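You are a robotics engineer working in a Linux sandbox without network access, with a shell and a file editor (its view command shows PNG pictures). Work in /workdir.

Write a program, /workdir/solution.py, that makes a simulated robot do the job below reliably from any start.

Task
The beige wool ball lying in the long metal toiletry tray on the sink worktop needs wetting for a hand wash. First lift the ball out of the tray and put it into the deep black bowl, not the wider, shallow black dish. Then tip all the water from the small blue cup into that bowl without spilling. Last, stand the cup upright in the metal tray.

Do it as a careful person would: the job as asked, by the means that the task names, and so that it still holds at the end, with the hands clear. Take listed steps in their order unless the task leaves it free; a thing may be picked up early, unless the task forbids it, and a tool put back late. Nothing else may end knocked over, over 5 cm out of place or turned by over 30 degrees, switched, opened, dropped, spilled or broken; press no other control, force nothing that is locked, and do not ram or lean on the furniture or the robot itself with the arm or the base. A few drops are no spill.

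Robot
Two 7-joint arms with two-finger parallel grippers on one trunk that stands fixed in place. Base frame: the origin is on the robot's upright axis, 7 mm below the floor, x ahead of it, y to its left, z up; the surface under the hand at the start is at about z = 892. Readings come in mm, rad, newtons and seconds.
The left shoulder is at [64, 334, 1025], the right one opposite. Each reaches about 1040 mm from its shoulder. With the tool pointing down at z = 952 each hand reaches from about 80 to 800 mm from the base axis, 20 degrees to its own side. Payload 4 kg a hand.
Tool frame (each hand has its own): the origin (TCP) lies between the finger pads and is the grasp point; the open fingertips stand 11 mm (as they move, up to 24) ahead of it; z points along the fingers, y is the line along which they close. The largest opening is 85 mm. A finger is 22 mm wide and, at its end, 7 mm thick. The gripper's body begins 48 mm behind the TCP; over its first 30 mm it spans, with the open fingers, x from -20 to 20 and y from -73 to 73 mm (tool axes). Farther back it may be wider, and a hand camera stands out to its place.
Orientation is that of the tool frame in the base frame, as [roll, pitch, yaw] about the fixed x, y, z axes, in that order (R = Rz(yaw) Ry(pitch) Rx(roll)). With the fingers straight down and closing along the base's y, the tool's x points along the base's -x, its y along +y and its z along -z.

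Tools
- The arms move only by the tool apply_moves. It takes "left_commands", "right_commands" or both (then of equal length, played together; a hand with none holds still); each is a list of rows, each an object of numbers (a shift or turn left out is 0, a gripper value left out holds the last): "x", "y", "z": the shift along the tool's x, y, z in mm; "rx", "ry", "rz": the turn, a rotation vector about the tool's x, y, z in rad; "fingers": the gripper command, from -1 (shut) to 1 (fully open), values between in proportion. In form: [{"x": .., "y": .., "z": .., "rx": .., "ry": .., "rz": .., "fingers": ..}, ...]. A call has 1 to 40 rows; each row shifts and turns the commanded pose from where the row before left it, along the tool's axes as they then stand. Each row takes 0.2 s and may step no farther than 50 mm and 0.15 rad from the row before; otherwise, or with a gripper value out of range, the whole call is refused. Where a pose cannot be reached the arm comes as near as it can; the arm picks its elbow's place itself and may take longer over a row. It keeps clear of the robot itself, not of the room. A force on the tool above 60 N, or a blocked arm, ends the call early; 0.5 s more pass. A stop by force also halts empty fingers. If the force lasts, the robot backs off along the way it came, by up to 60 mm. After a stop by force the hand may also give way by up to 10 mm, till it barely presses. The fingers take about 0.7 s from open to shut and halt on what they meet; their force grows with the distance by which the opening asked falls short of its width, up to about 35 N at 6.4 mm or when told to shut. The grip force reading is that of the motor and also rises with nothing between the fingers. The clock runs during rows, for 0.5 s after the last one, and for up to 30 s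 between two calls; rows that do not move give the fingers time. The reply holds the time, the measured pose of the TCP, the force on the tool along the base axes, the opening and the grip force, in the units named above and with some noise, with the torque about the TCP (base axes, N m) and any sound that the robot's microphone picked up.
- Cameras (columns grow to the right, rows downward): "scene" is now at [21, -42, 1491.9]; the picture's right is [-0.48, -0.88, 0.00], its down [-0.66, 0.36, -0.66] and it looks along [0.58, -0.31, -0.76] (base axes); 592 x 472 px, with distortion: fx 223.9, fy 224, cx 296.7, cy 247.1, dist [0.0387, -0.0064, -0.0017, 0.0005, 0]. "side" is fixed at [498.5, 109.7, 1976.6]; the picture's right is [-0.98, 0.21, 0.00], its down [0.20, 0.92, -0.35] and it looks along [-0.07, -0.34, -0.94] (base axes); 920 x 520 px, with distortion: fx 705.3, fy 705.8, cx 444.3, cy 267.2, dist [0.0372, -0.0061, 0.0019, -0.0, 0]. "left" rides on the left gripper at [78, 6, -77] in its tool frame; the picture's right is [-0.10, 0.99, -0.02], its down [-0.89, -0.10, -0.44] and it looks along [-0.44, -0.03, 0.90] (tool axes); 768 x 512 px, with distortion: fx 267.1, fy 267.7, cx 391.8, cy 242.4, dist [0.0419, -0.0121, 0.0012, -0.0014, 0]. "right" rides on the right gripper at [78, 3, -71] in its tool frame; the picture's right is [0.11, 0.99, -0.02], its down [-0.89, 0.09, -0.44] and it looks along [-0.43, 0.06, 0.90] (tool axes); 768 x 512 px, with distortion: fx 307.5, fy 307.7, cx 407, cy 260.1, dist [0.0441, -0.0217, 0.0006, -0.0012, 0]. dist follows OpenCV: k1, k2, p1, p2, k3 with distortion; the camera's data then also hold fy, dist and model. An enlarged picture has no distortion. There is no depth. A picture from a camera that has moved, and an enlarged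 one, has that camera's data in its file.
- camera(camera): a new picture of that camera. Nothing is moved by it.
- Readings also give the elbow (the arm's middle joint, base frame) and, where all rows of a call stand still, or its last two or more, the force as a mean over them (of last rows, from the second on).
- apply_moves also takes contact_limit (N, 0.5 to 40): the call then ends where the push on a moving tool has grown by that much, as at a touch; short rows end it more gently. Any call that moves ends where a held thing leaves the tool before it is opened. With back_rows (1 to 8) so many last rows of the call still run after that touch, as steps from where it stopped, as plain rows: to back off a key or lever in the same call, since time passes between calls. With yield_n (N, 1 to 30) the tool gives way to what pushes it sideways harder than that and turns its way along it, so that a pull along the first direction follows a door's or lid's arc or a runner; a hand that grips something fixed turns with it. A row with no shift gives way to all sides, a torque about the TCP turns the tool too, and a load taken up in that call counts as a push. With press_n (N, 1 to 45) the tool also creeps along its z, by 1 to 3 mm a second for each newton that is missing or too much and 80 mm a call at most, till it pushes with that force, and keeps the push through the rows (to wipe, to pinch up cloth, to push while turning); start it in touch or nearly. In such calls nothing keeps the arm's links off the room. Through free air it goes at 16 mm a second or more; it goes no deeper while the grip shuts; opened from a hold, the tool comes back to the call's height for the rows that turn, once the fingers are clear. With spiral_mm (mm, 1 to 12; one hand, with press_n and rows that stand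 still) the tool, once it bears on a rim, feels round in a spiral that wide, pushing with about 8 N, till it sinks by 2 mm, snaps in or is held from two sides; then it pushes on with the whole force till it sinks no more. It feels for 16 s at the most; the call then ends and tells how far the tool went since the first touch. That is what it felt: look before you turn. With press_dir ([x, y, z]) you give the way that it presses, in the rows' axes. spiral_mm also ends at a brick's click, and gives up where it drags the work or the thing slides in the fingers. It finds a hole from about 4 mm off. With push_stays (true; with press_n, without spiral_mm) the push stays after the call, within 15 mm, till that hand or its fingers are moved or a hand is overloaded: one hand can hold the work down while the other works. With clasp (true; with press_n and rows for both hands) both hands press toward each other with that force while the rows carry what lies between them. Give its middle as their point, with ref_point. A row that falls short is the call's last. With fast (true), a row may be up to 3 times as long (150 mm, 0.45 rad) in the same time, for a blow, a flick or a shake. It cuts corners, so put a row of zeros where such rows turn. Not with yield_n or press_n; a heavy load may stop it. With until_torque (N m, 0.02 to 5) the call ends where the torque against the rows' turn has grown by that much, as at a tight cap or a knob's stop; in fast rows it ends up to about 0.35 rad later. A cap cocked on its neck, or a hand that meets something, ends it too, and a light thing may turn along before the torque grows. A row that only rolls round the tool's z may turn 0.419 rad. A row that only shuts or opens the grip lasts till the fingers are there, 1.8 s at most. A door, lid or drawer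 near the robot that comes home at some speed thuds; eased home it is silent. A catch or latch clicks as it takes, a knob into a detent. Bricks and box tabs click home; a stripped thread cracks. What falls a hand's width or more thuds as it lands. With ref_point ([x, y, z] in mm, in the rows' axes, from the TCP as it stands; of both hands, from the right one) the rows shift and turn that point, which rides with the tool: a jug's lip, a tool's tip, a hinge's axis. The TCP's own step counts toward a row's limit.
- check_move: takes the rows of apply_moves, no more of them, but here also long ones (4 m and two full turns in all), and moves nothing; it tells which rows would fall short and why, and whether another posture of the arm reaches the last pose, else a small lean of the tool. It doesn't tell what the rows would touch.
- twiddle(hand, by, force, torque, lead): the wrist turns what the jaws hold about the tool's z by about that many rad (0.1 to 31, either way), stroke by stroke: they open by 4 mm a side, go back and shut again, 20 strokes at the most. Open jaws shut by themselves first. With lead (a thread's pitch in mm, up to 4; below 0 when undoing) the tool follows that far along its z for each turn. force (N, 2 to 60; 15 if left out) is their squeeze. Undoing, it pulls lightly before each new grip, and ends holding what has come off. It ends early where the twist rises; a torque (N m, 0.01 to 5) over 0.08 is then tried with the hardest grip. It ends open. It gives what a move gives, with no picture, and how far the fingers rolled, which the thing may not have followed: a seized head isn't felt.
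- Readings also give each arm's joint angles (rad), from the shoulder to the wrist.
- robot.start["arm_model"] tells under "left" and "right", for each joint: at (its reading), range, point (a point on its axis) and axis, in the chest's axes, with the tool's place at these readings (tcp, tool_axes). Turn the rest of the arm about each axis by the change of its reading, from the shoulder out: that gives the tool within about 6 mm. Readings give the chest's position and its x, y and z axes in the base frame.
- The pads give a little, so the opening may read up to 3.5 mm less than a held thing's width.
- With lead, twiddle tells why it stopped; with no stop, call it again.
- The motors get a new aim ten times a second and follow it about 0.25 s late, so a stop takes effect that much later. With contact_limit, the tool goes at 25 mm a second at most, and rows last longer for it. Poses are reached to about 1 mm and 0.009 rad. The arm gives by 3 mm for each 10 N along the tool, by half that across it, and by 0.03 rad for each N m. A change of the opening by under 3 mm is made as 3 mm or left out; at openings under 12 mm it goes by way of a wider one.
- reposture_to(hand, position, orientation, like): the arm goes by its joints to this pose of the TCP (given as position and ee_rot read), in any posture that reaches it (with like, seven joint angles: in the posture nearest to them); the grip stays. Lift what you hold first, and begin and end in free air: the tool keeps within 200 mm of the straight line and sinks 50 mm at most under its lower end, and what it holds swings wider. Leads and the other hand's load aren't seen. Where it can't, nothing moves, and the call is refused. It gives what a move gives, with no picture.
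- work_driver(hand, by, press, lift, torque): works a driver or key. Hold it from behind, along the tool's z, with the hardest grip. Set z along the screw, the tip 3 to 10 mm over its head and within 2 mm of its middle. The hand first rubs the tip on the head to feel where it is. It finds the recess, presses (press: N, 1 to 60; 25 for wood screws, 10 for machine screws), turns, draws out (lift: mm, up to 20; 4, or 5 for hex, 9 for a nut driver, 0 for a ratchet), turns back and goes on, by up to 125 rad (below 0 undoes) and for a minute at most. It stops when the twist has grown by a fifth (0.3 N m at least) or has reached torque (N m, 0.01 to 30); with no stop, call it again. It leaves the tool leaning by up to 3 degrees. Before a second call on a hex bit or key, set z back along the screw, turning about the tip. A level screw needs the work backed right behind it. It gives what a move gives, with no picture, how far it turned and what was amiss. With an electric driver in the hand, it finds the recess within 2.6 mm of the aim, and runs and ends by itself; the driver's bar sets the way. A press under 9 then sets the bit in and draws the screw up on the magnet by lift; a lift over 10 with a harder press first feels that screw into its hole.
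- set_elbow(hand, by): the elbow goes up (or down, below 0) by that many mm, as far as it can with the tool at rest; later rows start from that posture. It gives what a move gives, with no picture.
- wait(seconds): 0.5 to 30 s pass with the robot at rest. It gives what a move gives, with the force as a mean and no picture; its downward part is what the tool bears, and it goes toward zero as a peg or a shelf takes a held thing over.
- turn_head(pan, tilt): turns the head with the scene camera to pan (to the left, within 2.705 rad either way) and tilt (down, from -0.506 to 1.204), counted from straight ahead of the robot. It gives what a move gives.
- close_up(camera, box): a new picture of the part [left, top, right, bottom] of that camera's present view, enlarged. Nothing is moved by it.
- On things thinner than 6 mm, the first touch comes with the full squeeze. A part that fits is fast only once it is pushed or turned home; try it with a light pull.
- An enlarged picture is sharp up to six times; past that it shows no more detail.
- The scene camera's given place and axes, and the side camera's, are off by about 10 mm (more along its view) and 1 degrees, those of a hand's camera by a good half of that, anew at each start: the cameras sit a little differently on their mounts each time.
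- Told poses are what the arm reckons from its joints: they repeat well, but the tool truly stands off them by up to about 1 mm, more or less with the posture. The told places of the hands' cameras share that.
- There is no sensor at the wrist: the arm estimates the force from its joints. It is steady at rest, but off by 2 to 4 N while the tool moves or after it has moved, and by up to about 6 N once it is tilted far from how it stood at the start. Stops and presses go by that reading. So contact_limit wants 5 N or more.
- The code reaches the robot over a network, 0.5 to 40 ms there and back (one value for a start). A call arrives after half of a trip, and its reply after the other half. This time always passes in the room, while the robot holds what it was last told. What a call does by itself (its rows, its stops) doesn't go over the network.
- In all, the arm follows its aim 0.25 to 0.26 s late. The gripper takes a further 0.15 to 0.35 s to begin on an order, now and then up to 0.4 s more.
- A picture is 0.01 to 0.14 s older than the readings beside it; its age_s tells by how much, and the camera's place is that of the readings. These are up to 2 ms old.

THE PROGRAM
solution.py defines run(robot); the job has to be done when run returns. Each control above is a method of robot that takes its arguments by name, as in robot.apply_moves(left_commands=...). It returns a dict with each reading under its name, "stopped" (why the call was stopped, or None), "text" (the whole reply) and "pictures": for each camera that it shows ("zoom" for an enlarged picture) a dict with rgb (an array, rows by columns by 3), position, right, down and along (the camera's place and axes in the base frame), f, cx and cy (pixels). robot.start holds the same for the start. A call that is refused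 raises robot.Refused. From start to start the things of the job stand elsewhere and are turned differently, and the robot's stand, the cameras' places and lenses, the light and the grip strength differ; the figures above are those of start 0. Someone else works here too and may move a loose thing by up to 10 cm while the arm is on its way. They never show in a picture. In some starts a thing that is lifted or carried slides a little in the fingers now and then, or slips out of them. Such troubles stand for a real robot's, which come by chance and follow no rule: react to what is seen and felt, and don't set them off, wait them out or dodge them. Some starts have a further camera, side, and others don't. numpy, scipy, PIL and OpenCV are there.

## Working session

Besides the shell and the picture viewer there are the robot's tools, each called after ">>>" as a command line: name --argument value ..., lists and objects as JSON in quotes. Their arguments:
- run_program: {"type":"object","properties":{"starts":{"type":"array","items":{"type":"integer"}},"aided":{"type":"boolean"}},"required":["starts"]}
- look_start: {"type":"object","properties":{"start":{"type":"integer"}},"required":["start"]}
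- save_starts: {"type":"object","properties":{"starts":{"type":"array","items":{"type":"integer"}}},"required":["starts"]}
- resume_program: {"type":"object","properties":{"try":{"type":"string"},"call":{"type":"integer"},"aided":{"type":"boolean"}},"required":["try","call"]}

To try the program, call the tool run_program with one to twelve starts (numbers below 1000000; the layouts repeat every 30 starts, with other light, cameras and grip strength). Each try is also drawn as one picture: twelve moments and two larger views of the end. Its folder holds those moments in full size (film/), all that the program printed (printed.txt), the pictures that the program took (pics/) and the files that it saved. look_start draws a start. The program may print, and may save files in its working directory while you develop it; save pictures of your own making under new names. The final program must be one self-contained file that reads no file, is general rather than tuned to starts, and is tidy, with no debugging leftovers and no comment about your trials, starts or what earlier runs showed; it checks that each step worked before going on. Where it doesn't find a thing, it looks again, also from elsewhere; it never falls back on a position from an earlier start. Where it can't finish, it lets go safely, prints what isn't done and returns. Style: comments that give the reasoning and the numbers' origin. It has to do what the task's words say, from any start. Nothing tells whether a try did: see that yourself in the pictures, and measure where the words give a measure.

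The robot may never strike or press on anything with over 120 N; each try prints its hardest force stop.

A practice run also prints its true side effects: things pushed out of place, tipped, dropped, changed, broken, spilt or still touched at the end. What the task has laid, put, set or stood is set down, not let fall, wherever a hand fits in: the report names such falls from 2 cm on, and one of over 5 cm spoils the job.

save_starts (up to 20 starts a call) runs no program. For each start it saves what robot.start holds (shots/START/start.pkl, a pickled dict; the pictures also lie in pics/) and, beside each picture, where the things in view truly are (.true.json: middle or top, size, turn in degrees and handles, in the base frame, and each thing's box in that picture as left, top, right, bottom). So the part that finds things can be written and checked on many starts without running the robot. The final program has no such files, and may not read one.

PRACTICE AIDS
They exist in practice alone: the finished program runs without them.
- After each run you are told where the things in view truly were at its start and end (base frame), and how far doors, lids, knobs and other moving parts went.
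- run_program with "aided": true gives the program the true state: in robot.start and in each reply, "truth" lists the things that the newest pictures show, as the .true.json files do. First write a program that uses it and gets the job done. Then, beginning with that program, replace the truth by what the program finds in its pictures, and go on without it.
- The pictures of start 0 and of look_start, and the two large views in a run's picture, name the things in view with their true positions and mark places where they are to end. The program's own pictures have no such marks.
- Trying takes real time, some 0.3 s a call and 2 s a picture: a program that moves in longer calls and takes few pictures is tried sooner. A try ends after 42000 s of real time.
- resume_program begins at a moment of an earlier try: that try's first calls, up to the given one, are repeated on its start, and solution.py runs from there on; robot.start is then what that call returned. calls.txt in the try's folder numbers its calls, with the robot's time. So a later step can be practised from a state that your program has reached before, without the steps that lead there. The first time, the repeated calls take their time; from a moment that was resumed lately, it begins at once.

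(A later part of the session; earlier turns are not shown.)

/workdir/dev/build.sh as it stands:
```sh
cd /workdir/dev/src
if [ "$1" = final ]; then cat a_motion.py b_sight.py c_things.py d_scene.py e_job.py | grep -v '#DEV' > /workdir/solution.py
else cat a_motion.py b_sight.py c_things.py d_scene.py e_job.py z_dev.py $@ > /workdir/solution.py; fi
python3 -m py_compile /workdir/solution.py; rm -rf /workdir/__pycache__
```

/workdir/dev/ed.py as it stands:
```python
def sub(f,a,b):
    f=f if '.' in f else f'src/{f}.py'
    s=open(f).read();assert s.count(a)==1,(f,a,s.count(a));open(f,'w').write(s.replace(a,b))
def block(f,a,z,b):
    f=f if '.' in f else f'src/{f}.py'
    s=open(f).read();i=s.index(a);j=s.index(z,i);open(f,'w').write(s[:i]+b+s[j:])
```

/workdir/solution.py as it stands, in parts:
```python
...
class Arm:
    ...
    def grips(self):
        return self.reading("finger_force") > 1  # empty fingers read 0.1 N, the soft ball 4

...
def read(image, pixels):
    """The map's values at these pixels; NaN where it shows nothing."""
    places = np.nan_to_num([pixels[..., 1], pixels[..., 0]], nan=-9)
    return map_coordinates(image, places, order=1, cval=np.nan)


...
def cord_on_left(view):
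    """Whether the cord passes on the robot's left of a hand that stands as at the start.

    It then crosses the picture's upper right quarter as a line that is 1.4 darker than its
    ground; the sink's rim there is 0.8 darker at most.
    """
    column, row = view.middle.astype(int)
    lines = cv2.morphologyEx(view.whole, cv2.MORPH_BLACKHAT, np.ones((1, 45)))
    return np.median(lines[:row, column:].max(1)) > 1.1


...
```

>>> run_program --starts '[612,613,614,615,616,617,618,619,631,636,638,639]'

```text
start 612: the program ran to its end; ended at 132 s after 69 calls; force stops 0; side effects: none; picture: runs/058_start612/film.png
truly, at the start (base frame, mm): wool dryer ball middle [840.0, -195.0, 985.0], turned 103.0 degrees; black bowl middle [452.0, -407.0, 990.0], turned -64.0 degrees; detergent cup middle [281.0, -203.0, 961.0], turned -50.0 degrees; silver tray middle [850.0, -292.0, 955.0], turned -179.0 degrees; hair dryer cord middle [344.0, -388.0, 971.0]; hair drawer middle [445.0, -316.0, 809.0], slid to 0.0 (shut 0.0, open 388.0); hair dryer stand middle [693.0, -380.0, 1241.0], turned -179.0 degrees
truly, at the end (base frame, mm): wool dryer ball middle [466.0, -425.0, 986.0], turned 45.0 degrees; black bowl middle [452.0, -407.0, 990.0], turned -64.0 degrees; detergent cup middle [850.0, -217.0, 965.0], turned -30.0 degrees; silver tray middle [850.0, -292.0, 955.0], turned -179.0 degrees; faucet spout middle [805.0, 174.0, 1051.0], turned to 0.0 degrees (shut -40.0, open 40.0); hair dryer stand middle [693.0, -380.0, 1241.0], turned -179.0 degrees; hair oil bottle middle [842.0, -323.0, 1023.0], turned -109.0 degrees; cold tap middle [868.0, 116.0, 989.0], turned to 0.0 degrees (shut 0.0, open 120.0); hand cream tube middle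 [858.0, -385.0, 1051.0], turned -124.0 degrees
truly, parts that move: hair drawer slides from 0 (shut) to 388 (open) mm: 0 at the start, 0 to 0 on the way, 0 at the end; faucet spout turns from -40 (shut) to 40 (open) degrees: 0 at the start, 0 to 0 on the way, 0 at the end; cold tap turns from 0 (shut) to 120 (open) degrees: 0 at the start, 0 to 0 on the way, 0 at the end; hot tap turns from 0 (shut) to 120 (open) degrees: 0 at the start, 0 to 0 on the way, 0 at the end; washing machine power button slides from 0 (shut) to 4 (open) mm: -0 at the start, -0 to -0 on the way, -0 at the end
All steps are done.

start 613: the program ran to its end; ended at 127 s after 69 calls; force stops 0; side effects: none; picture: runs/058_start613/film.png
truly, at the start (base frame, mm): wool dryer ball middle [780.0, -111.0, 924.0], turned -11.0 degrees; black bowl middle [457.0, -203.0, 928.0], turned -90.0 degrees; detergent cup middle [272.0, -229.0, 902.0], turned 30.0 degrees; silver tray middle [801.0, -182.0, 895.0], turned -175.0 degrees; hair dryer cord middle [338.0, -308.0, 911.0]; hair dryer switch middle [638.0, -281.0, 1462.0], slid to 0.0 (shut 0.0, open 23.0); hair dryer stand middle [663.0, -280.0, 1163.0], turned -176.0 degrees; hair dryer middle [674.0, -269.0, 1457.0], turned 167.0 degrees
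truly, at the end (base frame, mm): wool dryer ball middle [458.0, -231.0, 925.0], turned -81.0 degrees; black bowl middle [457.0, -203.0, 928.0], turned -90.0 degrees; detergent cup middle [792.0, -111.0, 906.0], turned 91.0 degrees; silver tray middle [801.0, -182.0, 895.0], turned -175.0 degrees; hair dryer stand middle [663.0, -280.0, 1163.0], turned -176.0 degrees; hair dryer middle [674.0, -269.0, 1457.0], turned 167.0 degrees; hair dryer switch middle [638.0, -281.0, 1462.0], slid to 0.0 (shut 0.0, open 23.0); hair oil bottle middle [796.0, -212.0, 961.0], turned -105.0 degrees; hand cream tube middle [814.0, -268.0, 975.0], turned -120.0 degrees; faucet spout middle [733.0, 242.0, 986.0], turned to 0.0 degrees (shut -40.0, open 40.0); cold tap middle [795.0, 193.0, 927.0], turned to 0.0 degrees (shut 0.0, open 120.0)
truly, parts that move: hair dryer switch slides from 0 (shut) to 23 (open) mm: 0 at the start, 0 to 0 on the way, 0 at the end; faucet spout turns from -40 (shut) to 40 (open) degrees: 0 at the start, 0 to 0 on the way, 0 at the end; cold tap turns from 0 (shut) to 120 (open) degrees: 0 at the start, 0 to 0 on the way, 0 at the end; hot tap turns from 0 (shut) to 120 (open) degrees: 0 at the start, 0 to 0 on the way, 0 at the end; hair drawer slides from 0 (shut) to 361 (open) mm: 0 at the start, 0 to 0 on the way, 0 at the end
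All steps are done.

start 614: the program ran to its end; ended at 148 s after 88 calls; force stops 0; side effects: none; picture: runs/058_start614/film.png
truly, at the start (base frame, mm): wool dryer ball middle [771.0, -218.0, 916.0], turned -47.0 degrees; black bowl middle [483.0, -275.0, 920.0], turned -178.0 degrees; detergent cup middle [268.0, -203.0, 894.0], turned -161.0 degrees; silver tray middle [786.0, -297.0, 888.0], turned -178.0 degrees; hair dryer cord middle [322.0, -398.0, 903.0]; hair dryer switch middle [621.0, -382.0, 1452.0], slid to 0.0 (shut 0.0, open 23.0); hair dryer stand middle [646.0, -381.0, 1154.0], turned -178.0 degrees; hair dryer middle [658.0, -371.0, 1447.0], turned 165.0 degrees
truly, at the end (base frame, mm): wool dryer ball middle [472.0, -304.0, 917.0], turned -119.0 degrees; black bowl middle [483.0, -275.0, 920.0], turned -178.0 degrees; detergent cup middle [776.0, -224.0, 898.0], turned -105.0 degrees; silver tray middle [787.0, -297.0, 888.0], turned -178.0 degrees; faucet spout middle [736.0, 136.0, 978.0], turned to 0.0 degrees (shut -40.0, open 40.0); hair dryer middle [658.0, -371.0, 1447.0], turned 165.0 degrees; cold tap middle [796.0, 84.0, 920.0], turned to 0.0 degrees (shut 0.0, open 120.0); hair dryer stand middle [646.0, -381.0, 1154.0], turned -178.0 degrees; hair dryer switch middle [621.0, -382.0, 1452.0], slid to 0.0 (shut 0.0, open 23.0); hair oil bottle middle [780.0, -326.0, 951.0], turned -108.0 degrees; hand cream tube middle [796.0, -383.0, 968.0], turned -123.0 degrees; hot tap middle [791.0, 203.0, 920.0], turned to 0.0 degrees (shut 0.0, open 120.0)
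truly, parts that move: hair dryer switch slides from 0 (shut) to 23 (open) mm: 0 at the start, 0 to 0 on the way, 0 at the end; faucet spout turns from -40 (shut) to 40 (open) degrees: 0 at the start, 0 to 0 on the way, 0 at the end; cold tap turns from 0 (shut) to 120 (open) degrees: 0 at the start, 0 to 0 on the way, 0 at the end; hot tap turns from 0 (shut) to 120 (open) degrees: 0 at the start, 0 to 0 on the way, 0 at the end; hair drawer slides from 0 (shut) to 360 (open) mm: 0 at the start, 0 to 0 on the way, 0 at the end
Trouble: the cup has slid down in the fingers
All steps are done.

start 615: the program ran to its end; ended at 120 s after 69 calls; force stops 0; side effects: none; picture: runs/058_start615/film.png
truly, at the start (base frame, mm): wool dryer ball middle [788.0, -221.0, 894.0], turned -164.0 degrees; black bowl middle [434.0, -328.0, 898.0], turned -23.0 degrees; detergent cup middle [364.0, -160.0, 873.0], turned -98.0 degrees; silver tray middle [801.0, -299.0, 866.0], turned 178.0 degrees; hair dryer cord middle [342.0, -359.0, 881.0]; hair dryer switch middle [634.0, -369.0, 1415.0], slid to 0.0 (shut 0.0, open 22.0); hair dryer stand middle [659.0, -370.0, 1126.0], turned 177.0 degrees; hair dryer middle [671.0, -361.0, 1411.0], turned 160.0 degrees; washing machine power button middle [603.0, -703.0, 994.0], slid to -0.0 (shut 0.0, open 4.0); curling iron middle [553.0, -760.0, 1394.0], turned 178.0 degrees
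truly, at the end (base frame, mm): wool dryer ball middle [430.0, -340.0, 895.0], turned 144.0 degrees; black bowl middle [434.0, -328.0, 898.0], turned -23.0 degrees; detergent cup middle [804.0, -234.0, 876.0], turned -63.0 degrees; silver tray middle [801.0, -299.0, 866.0], turned 178.0 degrees; hair dryer middle [671.0, -361.0, 1411.0], turned 160.0 degrees; hair dryer switch middle [634.0, -369.0, 1415.0], slid to 0.0 (shut 0.0, open 22.0); faucet spout middle [788.0, 124.0, 954.0], turned to 0.0 degrees (shut -40.0, open 40.0); hair dryer stand middle [659.0, -370.0, 1126.0], turned 177.0 degrees; cold tap middle [842.0, 69.0, 897.0], turned to 0.0 degrees (shut 0.0, open 120.0); hair oil bottle middle [793.0, -327.0, 930.0], turned -112.0 degrees
truly, parts that move: hair dryer switch slides from 0 (shut) to 22 (open) mm: 0 at the start, 0 to 0 on the way, 0 at the end; washing machine power button slides from 0 (shut) to 4 (open) mm: -0 at the start, -0 to -0 on the way, -0 at the end; faucet spout turns from -40 (shut) to 40 (open) degrees: 0 at the start, 0 to 0 on the way, 0 at the end; cold tap turns from 0 (shut) to 120 (open) degrees: 0 at the start, 0 to 0 on the way, 0 at the end; hot tap turns from 0 (shut) to 120 (open) degrees: 0 at the start, 0 to 0 on the way, 0 at the end; hair drawer slides from 0 (shut) to 351 (open) mm: 0 at the start, 0 to 0 on the way, 0 at the end
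All steps are done.

start 616: the program ran to its end; ended at 122 s after 69 calls; force stops 0; side effects: none; picture: runs/058_start616/film.png
truly, at the start (base frame, mm): wool dryer ball middle [917.0, -265.0, 1002.0], turned -175.0 degrees; black bowl middle [510.0, -279.0, 1007.0], turned 87.0 degrees; detergent cup middle [328.0, -271.0, 979.0], turned 170.0 degrees; silver tray middle [908.0, -365.0, 972.0], turned 177.0 degrees; hair dryer cord middle [395.0, -420.0, 989.0]; hair drawer middle [503.0, -356.0, 825.0], slid to 0.0 (shut 0.0, open 392.0); hair dryer stand middle [748.0, -442.0, 1262.0], turned 176.0 degrees
truly, at the end (base frame, mm): wool dryer ball middle [499.0, -291.0, 1004.0], turned 131.0 degrees; black bowl middle [510.0, -279.0, 1007.0], turned 87.0 degrees; detergent cup middle [912.0, -290.0, 983.0], turned -177.0 degrees; silver tray middle [908.0, -365.0, 972.0], turned 177.0 degrees; faucet spout middle [909.0, 106.0, 1070.0], turned to 0.0 degrees (shut -40.0, open 40.0); hair dryer stand middle [748.0, -442.0, 1262.0], turned 176.0 degrees; cold tap middle [967.0, 42.0, 1006.0], turned to 0.0 degrees (shut 0.0, open 120.0); hair dryer cord middle [395.0, -420.0, 989.0]
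truly, parts that move: hair drawer slides from 0 (shut) to 392 (open) mm: 0 at the start, 0 to 0 on the way, 0 at the end; faucet spout turns from -40 (shut) to 40 (open) degrees: 0 at the start, 0 to 0 on the way, 0 at the end; cold tap turns from 0 (shut) to 120 (open) degrees: 0 at the start, 0 to 0 on the way, 0 at the end; hot tap turns from 0 (shut) to 120 (open) degrees: 0 at the start, 0 to 0 on the way, 0 at the end
All steps are done.

start 617: the program ran to its end; ended at 129 s after 69 calls; force stops 0; side effects: none; picture: runs/058_start617/film.png
truly, at the start (base frame, mm): wool dryer ball middle [794.0, -248.0, 928.0], turned 1.0 degrees; black bowl middle [496.0, -270.0, 933.0], turned 176.0 degrees; detergent cup middle [307.0, -267.0, 906.0], turned 87.0 degrees; silver tray middle [790.0, -330.0, 899.0], turned -179.0 degrees; hair dryer cord middle [320.0, -375.0, 915.0]
truly, at the end (base frame, mm): wool dryer ball middle [504.0, -301.0, 929.0], turned -82.0 degrees; black bowl middle [496.0, -270.0, 933.0], turned 176.0 degrees; detergent cup middle [786.0, -258.0, 910.0], turned 151.0 degrees; silver tray middle [790.0, -330.0, 899.0], turned -179.0 degrees; faucet spout middle [796.0, 116.0, 991.0], turned to 0.0 degrees (shut -40.0, open 40.0); hair dryer stand middle [649.0, -395.0, 1170.0], turned 176.0 degrees; hair dryer middle [662.0, -386.0, 1467.0], turned 159.0 degrees; cold tap middle [851.0, 58.0, 932.0], turned to 0.0 degrees (shut 0.0, open 120.0); hair dryer switch middle [623.0, -393.0, 1471.0], slid to 0.0 (shut 0.0, open 23.0); hair oil bottle middle [783.0, -359.0, 961.0], turned -109.0 degrees
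truly, parts that move: hair dryer switch slides from 0 (shut) to 23 (open) mm: 0 at the start, 0 to 0 on the way, 0 at the end; faucet spout turns from -40 (shut) to 40 (open) degrees: 0 at the start, 0 to 0 on the way, 0 at the end; cold tap turns from 0 (shut) to 120 (open) degrees: 0 at the start, 0 to 0 on the way, 0 at the end; hot tap turns from 0 (shut) to 120 (open) degrees: 0 at the start, 0 to 0 on the way, 0 at the end; hair drawer slides from 0 (shut) to 365 (open) mm: 0 at the start, 0 to 0 on the way, 0 at the end
All steps are done.

start 618: the program ran to its end; ended at 121 s after 69 calls; force stops 0; side effects: none; picture: runs/058_start618/film.png
truly, at the start (base frame, mm): wool dryer ball middle [917.0, -224.0, 1023.0], turned 146.0 degrees; black bowl middle [504.0, -391.0, 1028.0], turned -117.0 degrees; detergent cup middle [398.0, -176.0, 999.0], turned 152.0 degrees; silver tray middle [916.0, -324.0, 992.0], turned 179.0 degrees; hair dryer cord middle [391.0, -401.0, 1009.0]; hair drawer middle [499.0, -331.0, 841.0], slid to 0.0 (shut 0.0, open 402.0); hair dryer stand middle [754.0, -407.0, 1289.0], turned 178.0 degrees
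truly, at the end (base frame, mm): wool dryer ball middle [502.0, -401.0, 1025.0], turned 72.0 degrees; black bowl middle [504.0, -391.0, 1028.0], turned -117.0 degrees; detergent cup middle [917.0, -248.0, 1003.0], turned 162.0 degrees; silver tray middle [916.0, -324.0, 992.0], turned 179.0 degrees; hair dryer stand middle [754.0, -407.0, 1289.0], turned 178.0 degrees; faucet spout middle [892.0, 162.0, 1092.0], turned to 0.0 degrees (shut -40.0, open 40.0); hair dryer cord middle [391.0, -401.0, 1009.0]; cold tap middle [955.0, 100.0, 1028.0], turned to 0.0 degrees (shut 0.0, open 120.0); hair oil bottle middle [907.0, -356.0, 1062.0], turned -111.0 degrees; hair drawer middle [499.0, -331.0, 841.0], slid to 0.0 (shut 0.0, open 402.0)
truly, parts that move: hair drawer slides from 0 (shut) to 402 (open) mm: 0 at the start, 0 to 0 on the way, 0 at the end; faucet spout turns from -40 (shut) to 40 (open) degrees: 0 at the start, 0 to 0 on the way, 0 at the end; cold tap turns from 0 (shut) to 120 (open) degrees: 0 at the start, 0 to 0 on the way, 0 at the end; washing machine power button slides from 0 (shut) to 4 (open) mm: -0 at the start, -0 to -0 on the way, -0 at the end
All steps are done.

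start 619: the program ran to its end; ended at 118 s after 69 calls; force stops 0; side effects: none; picture: runs/058_start619/film.png
truly, at the start (base frame, mm): wool dryer ball middle [773.0, -155.0, 902.0], turned -18.0 degrees; black bowl middle [456.0, -240.0, 906.0], turned 8.0 degrees; detergent cup middle [292.0, -272.0, 880.0], turned -171.0 degrees; silver tray middle [792.0, -245.0, 874.0], turned -176.0 degrees; hair dryer cord middle [339.0, -350.0, 889.0]; hair dryer switch middle [631.0, -334.0, 1425.0], slid to 0.0 (shut 0.0, open 23.0); hair dryer stand middle [656.0, -333.0, 1134.0], turned -178.0 degrees; faucet spout middle [742.0, 172.0, 962.0], turned to 0.0 degrees (shut -40.0, open 40.0); hair dryer middle [667.0, -323.0, 1421.0], turned 165.0 degrees; washing machine power button middle [629.0, -671.0, 1002.0], slid to -0.0 (shut 0.0, open 4.0); curling iron middle [584.0, -731.0, 1404.0], turned -177.0 degrees
truly, at the end (base frame, mm): wool dryer ball middle [449.0, -265.0, 902.0], turned -104.0 degrees; black bowl middle [456.0, -240.0, 906.0], turned 8.0 degrees; detergent cup middle [789.0, -176.0, 884.0], turned -122.0 degrees; silver tray middle [792.0, -245.0, 874.0], turned -176.0 degrees; hair dryer middle [667.0, -323.0, 1421.0], turned 165.0 degrees; hair dryer switch middle [631.0, -334.0, 1425.0], slid to 0.0 (shut 0.0, open 23.0); hair dryer stand middle [656.0, -333.0, 1134.0], turned -178.0 degrees; faucet spout middle [742.0, 172.0, 962.0], turned to 0.0 degrees (shut -40.0, open 40.0); hair oil bottle middle [787.0, -274.0, 940.0], turned -106.0 degrees; cold tap middle [800.0, 122.0, 905.0], turned to 0.0 degrees (shut 0.0, open 120.0); hand cream tube middle [803.0, -329.0, 961.0], turned -121.0 degrees
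truly, parts that move: hair dryer switch slides from 0 (shut) to 23 (open) mm: 0 at the start, 0 to 0 on the way, 0 at the end; faucet spout turns from -40 (shut) to 40 (open) degrees: 0 at the start, 0 to 0 on the way, 0 at the end; washing machine power button slides from 0 (shut) to 4 (open) mm: -0 at the start, -0 to -0 on the way, -0 at the end; cold tap turns from 0 (shut) to 120 (open) degrees: 0 at the start, 0 to 0 on the way, 0 at the end; hot tap turns from 0 (shut) to 120 (open) degrees: 0 at the start, 0 to 0 on the way, 0 at the end; hair drawer slides from 0 (shut) to 352 (open) mm: 0 at the start, 0 to 0 on the way, 0 at the end
All steps are done.

start 631: the program ran to its end; ended at 119 s after 69 calls; force stops 0; side effects: none; picture: runs/058_start631/film.png
truly, at the start (base frame, mm): wool dryer ball middle [813.0, -235.0, 907.0], turned 124.0 degrees; black bowl middle [443.0, -380.0, 912.0], turned -114.0 degrees; detergent cup middle [291.0, -191.0, 886.0], turned -20.0 degrees; silver tray middle [804.0, -325.0, 879.0], turned 178.0 degrees; hair dryer cord middle [338.0, -379.0, 895.0]; hair dryer switch middle [635.0, -392.0, 1439.0], slid to 0.0 (shut 0.0, open 23.0); hair dryer stand middle [660.0, -394.0, 1144.0], turned 177.0 degrees
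truly, at the end (base frame, mm): wool dryer ball middle [423.0, -398.0, 908.0], turned 51.0 degrees; black bowl middle [443.0, -380.0, 912.0], turned -114.0 degrees; detergent cup middle [803.0, -253.0, 890.0], turned 31.0 degrees; silver tray middle [804.0, -325.0, 879.0], turned 178.0 degrees; faucet spout middle [797.0, 109.0, 969.0], turned to 0.0 degrees (shut -40.0, open 40.0); hair dryer middle [672.0, -385.0, 1435.0], turned 159.0 degrees; hair dryer switch middle [635.0, -392.0, 1439.0], slid to 0.0 (shut 0.0, open 23.0); hair dryer stand middle [660.0, -394.0, 1144.0], turned 177.0 degrees; cold tap middle [851.0, 52.0, 911.0], turned to 0.0 degrees (shut 0.0, open 120.0); hair oil bottle middle [795.0, -353.0, 940.0], turned -112.0 degrees
truly, parts that move: hair dryer switch slides from 0 (shut) to 23 (open) mm: 0 at the start, 0 to 0 on the way, 0 at the end; faucet spout turns from -40 (shut) to 40 (open) degrees: 0 at the start, 0 to 0 on the way, 0 at the end; cold tap turns from 0 (shut) to 120 (open) degrees: 0 at the start, 0 to 0 on the way, 0 at the end; hot tap turns from 0 (shut) to 120 (open) degrees: 0 at the start, 0 to 0 on the way, 0 at the end; hair drawer slides from 0 (shut) to 357 (open) mm: 0 at the start, 0 to 0 on the way, 0 at the end; washing machine power button slides from 0 (shut) to 4 (open) mm: -0 at the start, -0 to -0 on the way, -0 at the end
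All steps are done.

start 636: the program ran to its end; ended at 125 s after 69 calls; force stops 0; side effects: none; picture: runs/058_start636/film.png
truly, at the start (base frame, mm): wool dryer ball middle [937.0, -70.0, 1014.0], turned 0.0 degrees; black bowl middle [575.0, -333.0, 1019.0], turned 15.0 degrees; detergent cup middle [398.0, -146.0, 990.0], turned -118.0 degrees; silver tray middle [946.0, -166.0, 984.0], turned -171.0 degrees; hair dryer cord middle [452.0, -302.0, 1000.0]; hair drawer middle [546.0, -220.0, 836.0], slid to 0.0 (shut 0.0, open 393.0); hair dryer stand middle [804.0, -262.0, 1274.0], turned -174.0 degrees
truly, at the end (base frame, mm): wool dryer ball middle [559.0, -341.0, 1016.0], turned -54.0 degrees; black bowl middle [575.0, -333.0, 1019.0], turned 15.0 degrees; detergent cup middle [933.0, -94.0, 995.0], turned -81.0 degrees; silver tray middle [946.0, -166.0, 984.0], turned -171.0 degrees; hair dryer stand middle [804.0, -262.0, 1274.0], turned -174.0 degrees; hair dryer cord middle [452.0, -302.0, 1000.0]; hair drawer middle [546.0, -220.0, 836.0], slid to 0.0 (shut 0.0, open 393.0); hair oil bottle middle [943.0, -199.0, 1051.0], turned -101.0 degrees; hand cream tube middle [967.0, -259.0, 1073.0], turned -116.0 degrees
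truly, parts that move: hair drawer slides from 0 (shut) to 393 (open) mm: 0 at the start, 0 to 0 on the way, 0 at the end; cold tap turns from 0 (shut) to 120 (open) degrees: 0 at the start, 0 to 0 on the way, 0 at the end; faucet spout turns from -40 (shut) to 40 (open) degrees: 0 at the start, 0 to 0 on the way, 0 at the end; washing machine power button slides from 0 (shut) to 4 (open) mm: -0 at the start, -0 to -0 on the way, -0 at the end
All steps are done.

start 638: the program ran to its end; ended at 122 s after 69 calls; force stops 0; side effects: something was spilt; picture: runs/058_start638/film.png
truly, at the start (base frame, mm): wool dryer ball middle [873.0, -67.0, 1013.0], turned 66.0 degrees; black bowl middle [563.0, -138.0, 1018.0], turned -174.0 degrees; detergent cup middle [347.0, -124.0, 989.0], turned 165.0 degrees; silver tray middle [896.0, -143.0, 982.0], turned -173.0 degrees; hair dryer cord middle [397.0, -284.0, 999.0]; hair drawer middle [491.0, -201.0, 835.0], slid to 0.0 (shut 0.0, open 393.0); hair dryer stand middle [749.0, -241.0, 1273.0], turned -174.0 degrees; faucet spout middle [806.0, 329.0, 1080.0], turned to 0.0 degrees (shut -40.0, open 40.0)
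truly, at the end (base frame, mm): wool dryer ball middle [562.0, -175.0, 1014.0], turned -1.0 degrees; black bowl middle [563.0, -138.0, 1018.0], turned -174.0 degrees; detergent cup middle [884.0, -71.0, 993.0], turned -170.0 degrees; silver tray middle [896.0, -143.0, 982.0], turned -173.0 degrees; hair dryer stand middle [749.0, -241.0, 1273.0], turned -174.0 degrees; hair oil bottle middle [891.0, -175.0, 1054.0], turned -103.0 degrees; hair dryer cord middle [397.0, -284.0, 999.0]; hand cream tube middle [914.0, -236.0, 1079.0], turned -118.0 degrees; hair drawer middle [491.0, -201.0, 835.0], slid to 0.0 (shut 0.0, open 393.0); hair dryer switch middle [721.0, -243.0, 1597.0], slid to 0.0 (shut 0.0, open 25.0)
truly, parts that move: hair drawer slides from 0 (shut) to 393 (open) mm: 0 at the start, 0 to 0 on the way, 0 at the end; faucet spout turns from -40 (shut) to 40 (open) degrees: 0 at the start, 0 to 0 on the way, 0 at the end; hair dryer switch slides from 0 (shut) to 25 (open) mm: 0 at the start, 0 to 0 on the way, 0 at the end; cold tap turns from 0 (shut) to 120 (open) degrees: 0 at the start, 0 to 0 on the way, 0 at the end
All steps are done.

start 639: the program ran to its end; ended at 120 s after 69 calls; force stops 0; side effects: none; picture: runs/058_start639/film.png
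truly, at the start (base frame, mm): wool dryer ball middle [885.0, -240.0, 1033.0], turned -24.0 degrees; black bowl middle [555.0, -244.0, 1038.0], turned 173.0 degrees; detergent cup middle [378.0, -170.0, 1009.0], turned 104.0 degrees; silver tray middle [887.0, -321.0, 1002.0], turned 173.0 degrees; hair dryer cord middle [349.0, -380.0, 1018.0]; hair drawer middle [469.0, -290.0, 850.0], slid to 0.0 (shut 0.0, open 404.0); hair dryer stand middle [717.0, -390.0, 1300.0], turned 173.0 degrees
truly, at the end (base frame, mm): wool dryer ball middle [577.0, -245.0, 1035.0], turned -29.0 degrees; black bowl middle [555.0, -244.0, 1038.0], turned 173.0 degrees; detergent cup middle [895.0, -244.0, 1013.0], turned 114.0 degrees; silver tray middle [887.0, -321.0, 1002.0], turned 173.0 degrees; hair dryer stand middle [717.0, -390.0, 1300.0], turned 173.0 degrees; hair oil bottle middle [875.0, -352.0, 1074.0], turned -117.0 degrees; faucet spout middle [908.0, 167.0, 1103.0], turned to 0.0 degrees (shut -40.0, open 40.0); hair dryer cord middle [351.0, -374.0, 1016.0]; hair drawer middle [469.0, -290.0, 850.0], slid to 0.0 (shut 0.0, open 404.0); cold tap middle [965.0, 99.0, 1037.0], turned to 0.0 degrees (shut 0.0, open 120.0)
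truly, parts that move: hair drawer slides from 0 (shut) to 404 (open) mm: 0 at the start, 0 to 0 on the way, 0 at the end; faucet spout turns from -40 (shut) to 40 (open) degrees: 0 at the start, 0 to 0 on the way, 0 at the end; cold tap turns from 0 (shut) to 120 (open) degrees: 0 at the start, 0 to 0 on the way, 0 at the end
All steps are done.
```

```bash
cd /workdir/dev; cat > e1.py <<'E'
from ed import *
sub('a_motion','# empty fingers read 0.1 N, the soft ball 4','# empty fingers at rest read about 0.1 N')
sub('d_scene','"""Whether the cord passes on the robot\'s left of a hand that stands as at the start.','"""Whether the cord passes left of a hand that points down, its camera toward the robot.')
E
python3 e1.py; bash build.sh final; rm -rf src_v5; cp -r src src_v5; cd ..; awk 'length>100' solution.py; grep -n -i 'dev\|debug\|truth\|INFO\|open(\|pickle' solution.py; python3 - <<'E'
import ast,re
s=open('/workdir/solution.py').read();t=ast.parse(s)
names=[n.name for n in ast.walk(t) if isinstance(n,(ast.FunctionDef,ast.ClassDef))]+[x.id for n in t.body if isinstance(n,ast.Assign) for x in n.targets if isinstance(x,ast.Name)]+[a.asname or a.name for n in t.body if isinstance(n,(ast.Import,ast.ImportFrom)) for a in n.names]
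print('unused:',[n for n in set(names) if len(re.findall(r'\b'+n+r'\b',s))<2])
E
md5sum solution.py
```

```text
unused: ['run']
70d676fe1deba845418197ffe41b44b5  solution.py
```

>>> run_program --starts '[20,21,22,23,24,25,26,27,28,29]'

```text
start 20: the program ran to its end; ended at 127 s after 69 calls; force stops 0; side effects: none; picture: runs/059_start20/film.png
truly, at the start (base frame, mm): wool dryer ball middle [868.0, -120.0, 1014.0], turned -79.0 degrees; black bowl middle [450.0, -341.0, 1020.0], turned 82.0 degrees; detergent cup middle [282.0, -151.0, 990.0], turned 20.0 degrees; silver tray middle [878.0, -202.0, 983.0], turned -178.0 degrees; hair dryer cord middle [363.0, -322.0, 999.0]; hair drawer middle [464.0, -238.0, 833.0], slid to 0.0 (shut 0.0, open 400.0); hair dryer stand middle [722.0, -297.0, 1279.0], turned -178.0 degrees
truly, at the end (base frame, mm): wool dryer ball middle [435.0, -367.0, 1016.0], turned -128.0 degrees; black bowl middle [450.0, -341.0, 1020.0], turned 82.0 degrees; detergent cup middle [872.0, -126.0, 995.0], turned 46.0 degrees; silver tray middle [878.0, -202.0, 983.0], turned -178.0 degrees; hair dryer stand middle [722.0, -297.0, 1279.0], turned -178.0 degrees; hair oil bottle middle [870.0, -235.0, 1059.0], turned -108.0 degrees; hand cream tube middle [888.0, -298.0, 1082.0], turned -123.0 degrees; hair dryer cord middle [359.0, -322.0, 999.0]; hair drawer middle [464.0, -238.0, 833.0], slid to 0.0 (shut 0.0, open 400.0); faucet spout middle [821.0, 278.0, 1083.0], turned to 0.0 degrees (shut -40.0, open 40.0)
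truly, parts that move: hair drawer slides from 0 (shut) to 400 (open) mm: 0 at the start, 0 to 0 on the way, 0 at the end; faucet spout turns from -40 (shut) to 40 (open) degrees: 0 at the start, 0 to 0 on the way, 0 at the end; cold tap turns from 0 (shut) to 120 (open) degrees: 0 at the start, 0 to 0 on the way, 0 at the end; washing machine power button slides from 0 (shut) to 4 (open) mm: -0 at the start, -0 to -0 on the way, -0 at the end
All steps are done.

start 21: the program ran to its end; ended at 131 s after 69 calls; force stops 0; side effects: none; picture: runs/059_start21/film.png
truly, at the start (base frame, mm): wool dryer ball middle [959.0, -257.0, 1025.0], turned 127.0 degrees; black bowl middle [542.0, -332.0, 1030.0], turned 95.0 degrees; detergent cup middle [362.0, -285.0, 1001.0], turned -149.0 degrees; silver tray middle [957.0, -336.0, 994.0], turned 175.0 degrees; hair dryer cord middle [435.0, -382.0, 1011.0]; hair drawer middle [545.0, -318.0, 845.0], slid to 0.0 (shut 0.0, open 398.0); hair dryer stand middle [793.0, -410.0, 1288.0], turned 175.0 degrees
truly, at the end (base frame, mm): wool dryer ball middle [529.0, -341.0, 1027.0], turned 70.0 degrees; black bowl middle [542.0, -332.0, 1030.0], turned 95.0 degrees; detergent cup middle [961.0, -260.0, 1005.0], turned -96.0 degrees; silver tray middle [957.0, -336.0, 994.0], turned 175.0 degrees; hair dryer cord middle [435.0, -382.0, 1011.0]; hair dryer stand middle [793.0, -410.0, 1288.0], turned 175.0 degrees; hair drawer middle [545.0, -318.0, 845.0], slid to 0.0 (shut 0.0, open 398.0); faucet spout middle [964.0, 144.0, 1094.0], turned to 0.0 degrees (shut -40.0, open 40.0)
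truly, parts that move: hair drawer slides from 0 (shut) to 398 (open) mm: 0 at the start, 0 to 0 on the way, 0 at the end; faucet spout turns from -40 (shut) to 40 (open) degrees: 0 at the start, 0 to 0 on the way, 0 at the end; cold tap turns from 0 (shut) to 120 (open) degrees: 0 at the start, 0 to 0 on the way, 0 at the end
All steps are done.

start 22: the program ran to its end; ended at 121 s after 69 calls; force stops 0; side effects: none; picture: runs/059_start22/film.png
truly, at the start (base frame, mm): wool dryer ball middle [889.0, -77.0, 1029.0], turned 92.0 degrees; black bowl middle [494.0, -305.0, 1034.0], turned -82.0 degrees; detergent cup middle [465.0, -121.0, 1005.0], turned -42.0 degrees; silver tray middle [911.0, -165.0, 998.0], turned -174.0 degrees; hair dryer cord middle [406.0, -314.0, 1015.0]; hair drawer middle [502.0, -230.0, 849.0], slid to 0.0 (shut 0.0, open 399.0); hair dryer stand middle [763.0, -270.0, 1293.0], turned -174.0 degrees; faucet spout middle [821.0, 308.0, 1098.0], turned to 0.0 degrees (shut -40.0, open 40.0)
truly, at the end (base frame, mm): wool dryer ball middle [513.0, -325.0, 1031.0], turned 34.0 degrees; black bowl middle [494.0, -305.0, 1034.0], turned -82.0 degrees; detergent cup middle [901.0, -87.0, 1009.0], turned -15.0 degrees; silver tray middle [911.0, -165.0, 998.0], turned -174.0 degrees; hair dryer stand middle [763.0, -270.0, 1293.0], turned -174.0 degrees; hair oil bottle middle [906.0, -198.0, 1069.0], turned -104.0 degrees; hair dryer cord middle [405.0, -314.0, 1016.0]; hair drawer middle [502.0, -230.0, 849.0], slid to 0.0 (shut 0.0, open 399.0); hand cream tube middle [928.0, -260.0, 1096.0], turned -119.0 degrees
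truly, parts that move: hair drawer slides from 0 (shut) to 399 (open) mm: 0 at the start, 0 to 0 on the way, 0 at the end; faucet spout turns from -40 (shut) to 40 (open) degrees: 0 at the start, 0 to 0 on the way, 0 at the end; cold tap turns from 0 (shut) to 120 (open) degrees: 0 at the start, 0 to 0 on the way, 0 at the end
All steps are done.

start 23: the program ran to its end; ended at 127 s after 69 calls; force stops 0; side effects: none; picture: runs/059_start23/film.png
truly, at the start (base frame, mm): wool dryer ball middle [941.0, -119.0, 1027.0], turned -155.0 degrees; black bowl middle [564.0, -379.0, 1032.0], turned -3.0 degrees; detergent cup middle [353.0, -171.0, 1002.0], turned -179.0 degrees; silver tray middle [963.0, -197.0, 995.0], turned -174.0 degrees; hair dryer cord middle [451.0, -347.0, 1012.0]; hair drawer middle [548.0, -262.0, 844.0], slid to 0.0 (shut 0.0, open 404.0); hair dryer stand middle [813.0, -303.0, 1294.0], turned -174.0 degrees
truly, at the end (base frame, mm): wool dryer ball middle [561.0, -399.0, 1028.0], turned 144.0 degrees; black bowl middle [564.0, -379.0, 1032.0], turned -3.0 degrees; detergent cup middle [952.0, -121.0, 1007.0], turned -147.0 degrees; silver tray middle [963.0, -197.0, 995.0], turned -174.0 degrees; hair dryer stand middle [813.0, -303.0, 1294.0], turned -174.0 degrees; hair dryer cord middle [451.0, -347.0, 1013.0]; hair drawer middle [548.0, -262.0, 844.0], slid to 0.0 (shut 0.0, open 404.0); hair oil bottle middle [958.0, -230.0, 1072.0], turned -104.0 degrees
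truly, parts that move: hair drawer slides from 0 (shut) to 404 (open) mm: 0 at the start, 0 to 0 on the way, 0 at the end; faucet spout turns from -40 (shut) to 40 (open) degrees: 0 at the start, 0 to 0 on the way, 0 at the end; cold tap turns from 0 (shut) to 120 (open) degrees: 0 at the start, 0 to 0 on the way, 0 at the end
All steps are done.

start 24: the program ran to its end; ended at 118 s after 69 calls; force stops 0; side effects: none; picture: runs/059_start24/film.png
truly, at the start (base frame, mm): wool dryer ball middle [774.0, -325.0, 922.0], turned 98.0 degrees; black bowl middle [481.0, -345.0, 926.0], turned 174.0 degrees; detergent cup middle [275.0, -254.0, 900.0], turned -110.0 degrees; silver tray middle [776.0, -407.0, 894.0], turned 174.0 degrees; hair dryer cord middle [305.0, -443.0, 909.0]; hair dryer switch middle [602.0, -468.0, 1453.0], slid to 0.0 (shut 0.0, open 23.0); hair dryer stand middle [627.0, -471.0, 1158.0], turned 174.0 degrees; hair dryer middle [639.0, -462.0, 1449.0], turned 157.0 degrees
truly, at the end (base frame, mm): wool dryer ball middle [459.0, -357.0, 923.0], turned 31.0 degrees; black bowl middle [481.0, -345.0, 926.0], turned 174.0 degrees; detergent cup middle [784.0, -339.0, 904.0], turned -42.0 degrees; silver tray middle [776.0, -407.0, 894.0], turned 174.0 degrees; faucet spout middle [785.0, 25.0, 983.0], turned to 0.0 degrees (shut -40.0, open 40.0); cold tap middle [836.0, -34.0, 925.0], turned to 0.0 degrees (shut 0.0, open 120.0); hot tap middle [848.0, 84.0, 925.0], turned to 0.0 degrees (shut 0.0, open 120.0); hair dryer middle [639.0, -462.0, 1449.0], turned 157.0 degrees
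truly, parts that move: hair dryer switch slides from 0 (shut) to 23 (open) mm: 0 at the start, 0 to 0 on the way, 0 at the end; faucet spout turns from -40 (shut) to 40 (open) degrees: 0 at the start, 0 to 0 on the way, 0 at the end; cold tap turns from 0 (shut) to 120 (open) degrees: 0 at the start, 0 to 0 on the way, 0 at the end; hot tap turns from 0 (shut) to 120 (open) degrees: 0 at the start, 0 to 0 on the way, 0 at the end; hair drawer slides from 0 (shut) to 357 (open) mm: 0 at the start, 0 to 0 on the way, 0 at the end
All steps are done.

start 25: the program ran to its end; ended at 124 s after 69 calls; force stops 0; side effects: none; picture: runs/059_start25/film.png
truly, at the start (base frame, mm): wool dryer ball middle [928.0, -258.0, 996.0], turned 107.0 degrees; black bowl middle [541.0, -357.0, 1001.0], turned -5.0 degrees; detergent cup middle [358.0, -285.0, 972.0], turned 41.0 degrees; silver tray middle [917.0, -357.0, 965.0], turned 173.0 degrees; hair dryer cord middle [406.0, -386.0, 982.0]; hair drawer middle [515.0, -328.0, 820.0], slid to 0.0 (shut 0.0, open 388.0); hair dryer stand middle [754.0, -424.0, 1252.0], turned 173.0 degrees
truly, at the end (base frame, mm): wool dryer ball middle [522.0, -377.0, 997.0], turned 30.0 degrees; black bowl middle [541.0, -357.0, 1001.0], turned -5.0 degrees; detergent cup middle [922.0, -282.0, 976.0], turned 73.0 degrees; silver tray middle [917.0, -357.0, 965.0], turned 173.0 degrees; faucet spout middle [936.0, 112.0, 1062.0], turned to 0.0 degrees (shut -40.0, open 40.0); hair dryer stand middle [754.0, -424.0, 1252.0], turned 173.0 degrees; hair dryer cord middle [406.0, -386.0, 982.0]
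truly, parts that move: hair drawer slides from 0 (shut) to 388 (open) mm: 0 at the start, 0 to 0 on the way, 0 at the end; faucet spout turns from -40 (shut) to 40 (open) degrees: 0 at the start, 0 to 0 on the way, 0 at the end; cold tap turns from 0 (shut) to 120 (open) degrees: 0 at the start, 0 to 0 on the way, 0 at the end; hot tap turns from 0 (shut) to 120 (open) degrees: 0 at the start, 0 to 0 on the way, 0 at the end; washing machine power button slides from 0 (shut) to 4 (open) mm: -0 at the start, -0 to -0 on the way, -0 at the end
All steps are done.

start 26: the program ran to its end; ended at 127 s after 69 calls; force stops 0; side effects: none; picture: runs/059_start26/film.png
truly, at the start (base frame, mm): wool dryer ball middle [911.0, -76.0, 940.0], turned -178.0 degrees; black bowl middle [604.0, -163.0, 945.0], turned -173.0 degrees; detergent cup middle [454.0, -127.0, 918.0], turned 123.0 degrees; silver tray middle [912.0, -161.0, 912.0], turned -173.0 degrees; hair dryer cord middle [450.0, -299.0, 927.0]
truly, at the end (base frame, mm): wool dryer ball middle [609.0, -186.0, 941.0], turned 111.0 degrees; black bowl middle [604.0, -163.0, 945.0], turned -173.0 degrees; detergent cup middle [902.0, -90.0, 922.0], turned -177.0 degrees; silver tray middle [912.0, -161.0, 912.0], turned -173.0 degrees; hair dryer stand middle [777.0, -257.0, 1182.0], turned -173.0 degrees; hair dryer switch middle [752.0, -260.0, 1483.0], slid to 0.0 (shut 0.0, open 23.0); hair dryer middle [788.0, -246.0, 1479.0], turned 169.0 degrees; hair dryer cord middle [450.0, -299.0, 927.0]; hair oil bottle middle [908.0, -191.0, 983.0], turned -103.0 degrees; hand cream tube middle [928.0, -247.0, 997.0], turned -118.0 degrees
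truly, parts that move: hair dryer switch slides from 0 (shut) to 23 (open) mm: 0 at the start, 0 to 0 on the way, 0 at the end; faucet spout turns from -40 (shut) to 40 (open) degrees: 0 at the start, 0 to 0 on the way, 0 at the end; cold tap turns from 0 (shut) to 120 (open) degrees: 0 at the start, 0 to 0 on the way, 0 at the end; hot tap turns from 0 (shut) to 120 (open) degrees: 0 at the start, 0 to 0 on the way, 0 at the end; hair drawer slides from 0 (shut) to 365 (open) mm: 0 at the start, 0 to 0 on the way, 0 at the end
All steps are done.

start 27: the program ran to its end; ended at 130 s after 94 calls; force stops 0; side effects: none; picture: runs/059_start27/film.png
truly, at the start (base frame, mm): wool dryer ball middle [810.0, 762.0, 1038.0], turned 157.0 degrees; black bowl middle [588.0, 491.0, 1043.0], turned -137.0 degrees; detergent cup middle [462.0, 378.0, 1013.0], turned 21.0 degrees; silver tray middle [861.0, 694.0, 1006.0], turned -137.0 degrees
truly, at the end (base frame, mm): wool dryer ball middle [810.0, 762.0, 1038.0], turned 157.0 degrees; black bowl middle [588.0, 491.0, 1043.0], turned -137.0 degrees; detergent cup middle [462.0, 378.0, 1013.0], turned 21.0 degrees; silver tray middle [861.0, 694.0, 1006.0], turned -137.0 degrees; hair dryer cord middle [540.0, 269.0, 1023.0]; washer lid middle [887.0, -153.0, 1061.0], turned to -0.0 degrees (shut 0.0, open 66.0); hair drawer middle [567.0, 395.0, 855.0], slid to 0.0 (shut 0.0, open 404.0)
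truly, parts that move: hair drawer slides from 0 (shut) to 404 (open) mm: 0 at the start, 0 to 0 on the way, 0 at the end; washer lid turns from 0 (shut) to 66 (open) degrees: -0 at the start, -0 to -0 on the way, -0 at the end
Trouble: the cup is not to be seen
Trouble: the fingers don't stand out in the pictures
Trouble: the fingers don't stand out in the pictures
Trouble: the cup is not to be seen
Trouble: the fingers don't stand out in the pictures
Trouble: the cup is not to be seen
Not done: find the things, put the ball into the bowl, tip the water into the bowl, stand the cup in the tray

start 28: the program ran to its end; ended at 127 s after 70 calls; force stops 0; side effects: something was spilt; picture: runs/059_start28/film.png
truly, at the start (base frame, mm): wool dryer ball middle [938.0, -33.0, 894.0], turned 23.0 degrees; black bowl middle [659.0, -93.0, 898.0], turned -177.0 degrees; detergent cup middle [510.0, -78.0, 873.0], turned 105.0 degrees; silver tray middle [954.0, -115.0, 867.0], turned -177.0 degrees; hair dryer cord middle [505.0, -214.0, 882.0]
truly, at the end (base frame, mm): wool dryer ball middle [679.0, -118.0, 895.0], turned -27.0 degrees; black bowl middle [659.0, -93.0, 898.0], turned -177.0 degrees; detergent cup middle [945.0, -47.0, 877.0], turned 170.0 degrees; silver tray middle [954.0, -115.0, 867.0], turned -177.0 degrees; hair dryer middle [830.0, -182.0, 1409.0], turned 166.0 degrees; hair dryer switch middle [795.0, -193.0, 1414.0], slid to 0.0 (shut 0.0, open 22.0); hair dryer stand middle [819.0, -192.0, 1125.0], turned -177.0 degrees; hair oil bottle middle [948.0, -143.0, 935.0], turned -107.0 degrees; hand cream tube middle [965.0, -198.0, 944.0], turned -122.0 degrees; faucet spout middle [897.0, 311.0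, 954.0], turned to 0.0 degrees (shut -40.0, open 40.0); cold tap middle [955.0, 262.0, 898.0], turned to 0.0 degrees (shut 0.0, open 120.0)
truly, parts that move: hair dryer switch slides from 0 (shut) to 22 (open) mm: 0 at the start, 0 to 0 on the way, 0 at the end; cold tap turns from 0 (shut) to 120 (open) degrees: 0 at the start, 0 to 0 on the way, 0 at the end; faucet spout turns from -40 (shut) to 40 (open) degrees: 0 at the start, 0 to 0 on the way, 0 at the end; hair drawer slides from 0 (shut) to 349 (open) mm: 0 at the start, 0 to 0 on the way, 0 at the end; hot tap turns from 0 (shut) to 120 (open) degrees: 0 at the start, 0 to 0 on the way, 0 at the end; washing machine power button slides from 0 (shut) to 4 (open) mm: -0 at the start, -0 to -0 on the way, -0 at the end
Trouble: the arm fell short of its aim
All steps are done.

start 29: the program ran to its end; ended at 128 s after 69 calls; force stops 0; side effects: none; picture: runs/059_start29/film.png
truly, at the start (base frame, mm): wool dryer ball middle [889.0, -300.0, 1015.0], turned 125.0 degrees; black bowl middle [550.0, -323.0, 1020.0], turned 175.0 degrees; detergent cup middle [360.0, -222.0, 992.0], turned 89.0 degrees; silver tray middle [876.0, -390.0, 985.0], turned 175.0 degrees; hair dryer cord middle [358.0, -433.0, 1002.0]; hair drawer middle [467.0, -370.0, 837.0], slid to 0.0 (shut 0.0, open 394.0); hair dryer stand middle [712.0, -461.0, 1276.0], turned 175.0 degrees
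truly, at the end (base frame, mm): wool dryer ball middle [537.0, -349.0, 1017.0], turned 70.0 degrees; black bowl middle [550.0, -323.0, 1020.0], turned 175.0 degrees; detergent cup middle [885.0, -316.0, 996.0], turned 110.0 degrees; silver tray middle [876.0, -390.0, 985.0], turned 175.0 degrees; faucet spout middle [884.0, 87.0, 1083.0], turned to 0.0 degrees (shut -40.0, open 40.0); cold tap middle [941.0, 22.0, 1019.0], turned to 0.0 degrees (shut 0.0, open 120.0); hair dryer stand middle [712.0, -461.0, 1276.0], turned 175.0 degrees
truly, parts that move: hair drawer slides from 0 (shut) to 394 (open) mm: 0 at the start, 0 to 0 on the way, 0 at the end; faucet spout turns from -40 (shut) to 40 (open) degrees: 0 at the start, 0 to 0 on the way, 0 at the end; cold tap turns from 0 (shut) to 120 (open) degrees: 0 at the start, 0 to 0 on the way, 0 at the end
All steps are done.
```

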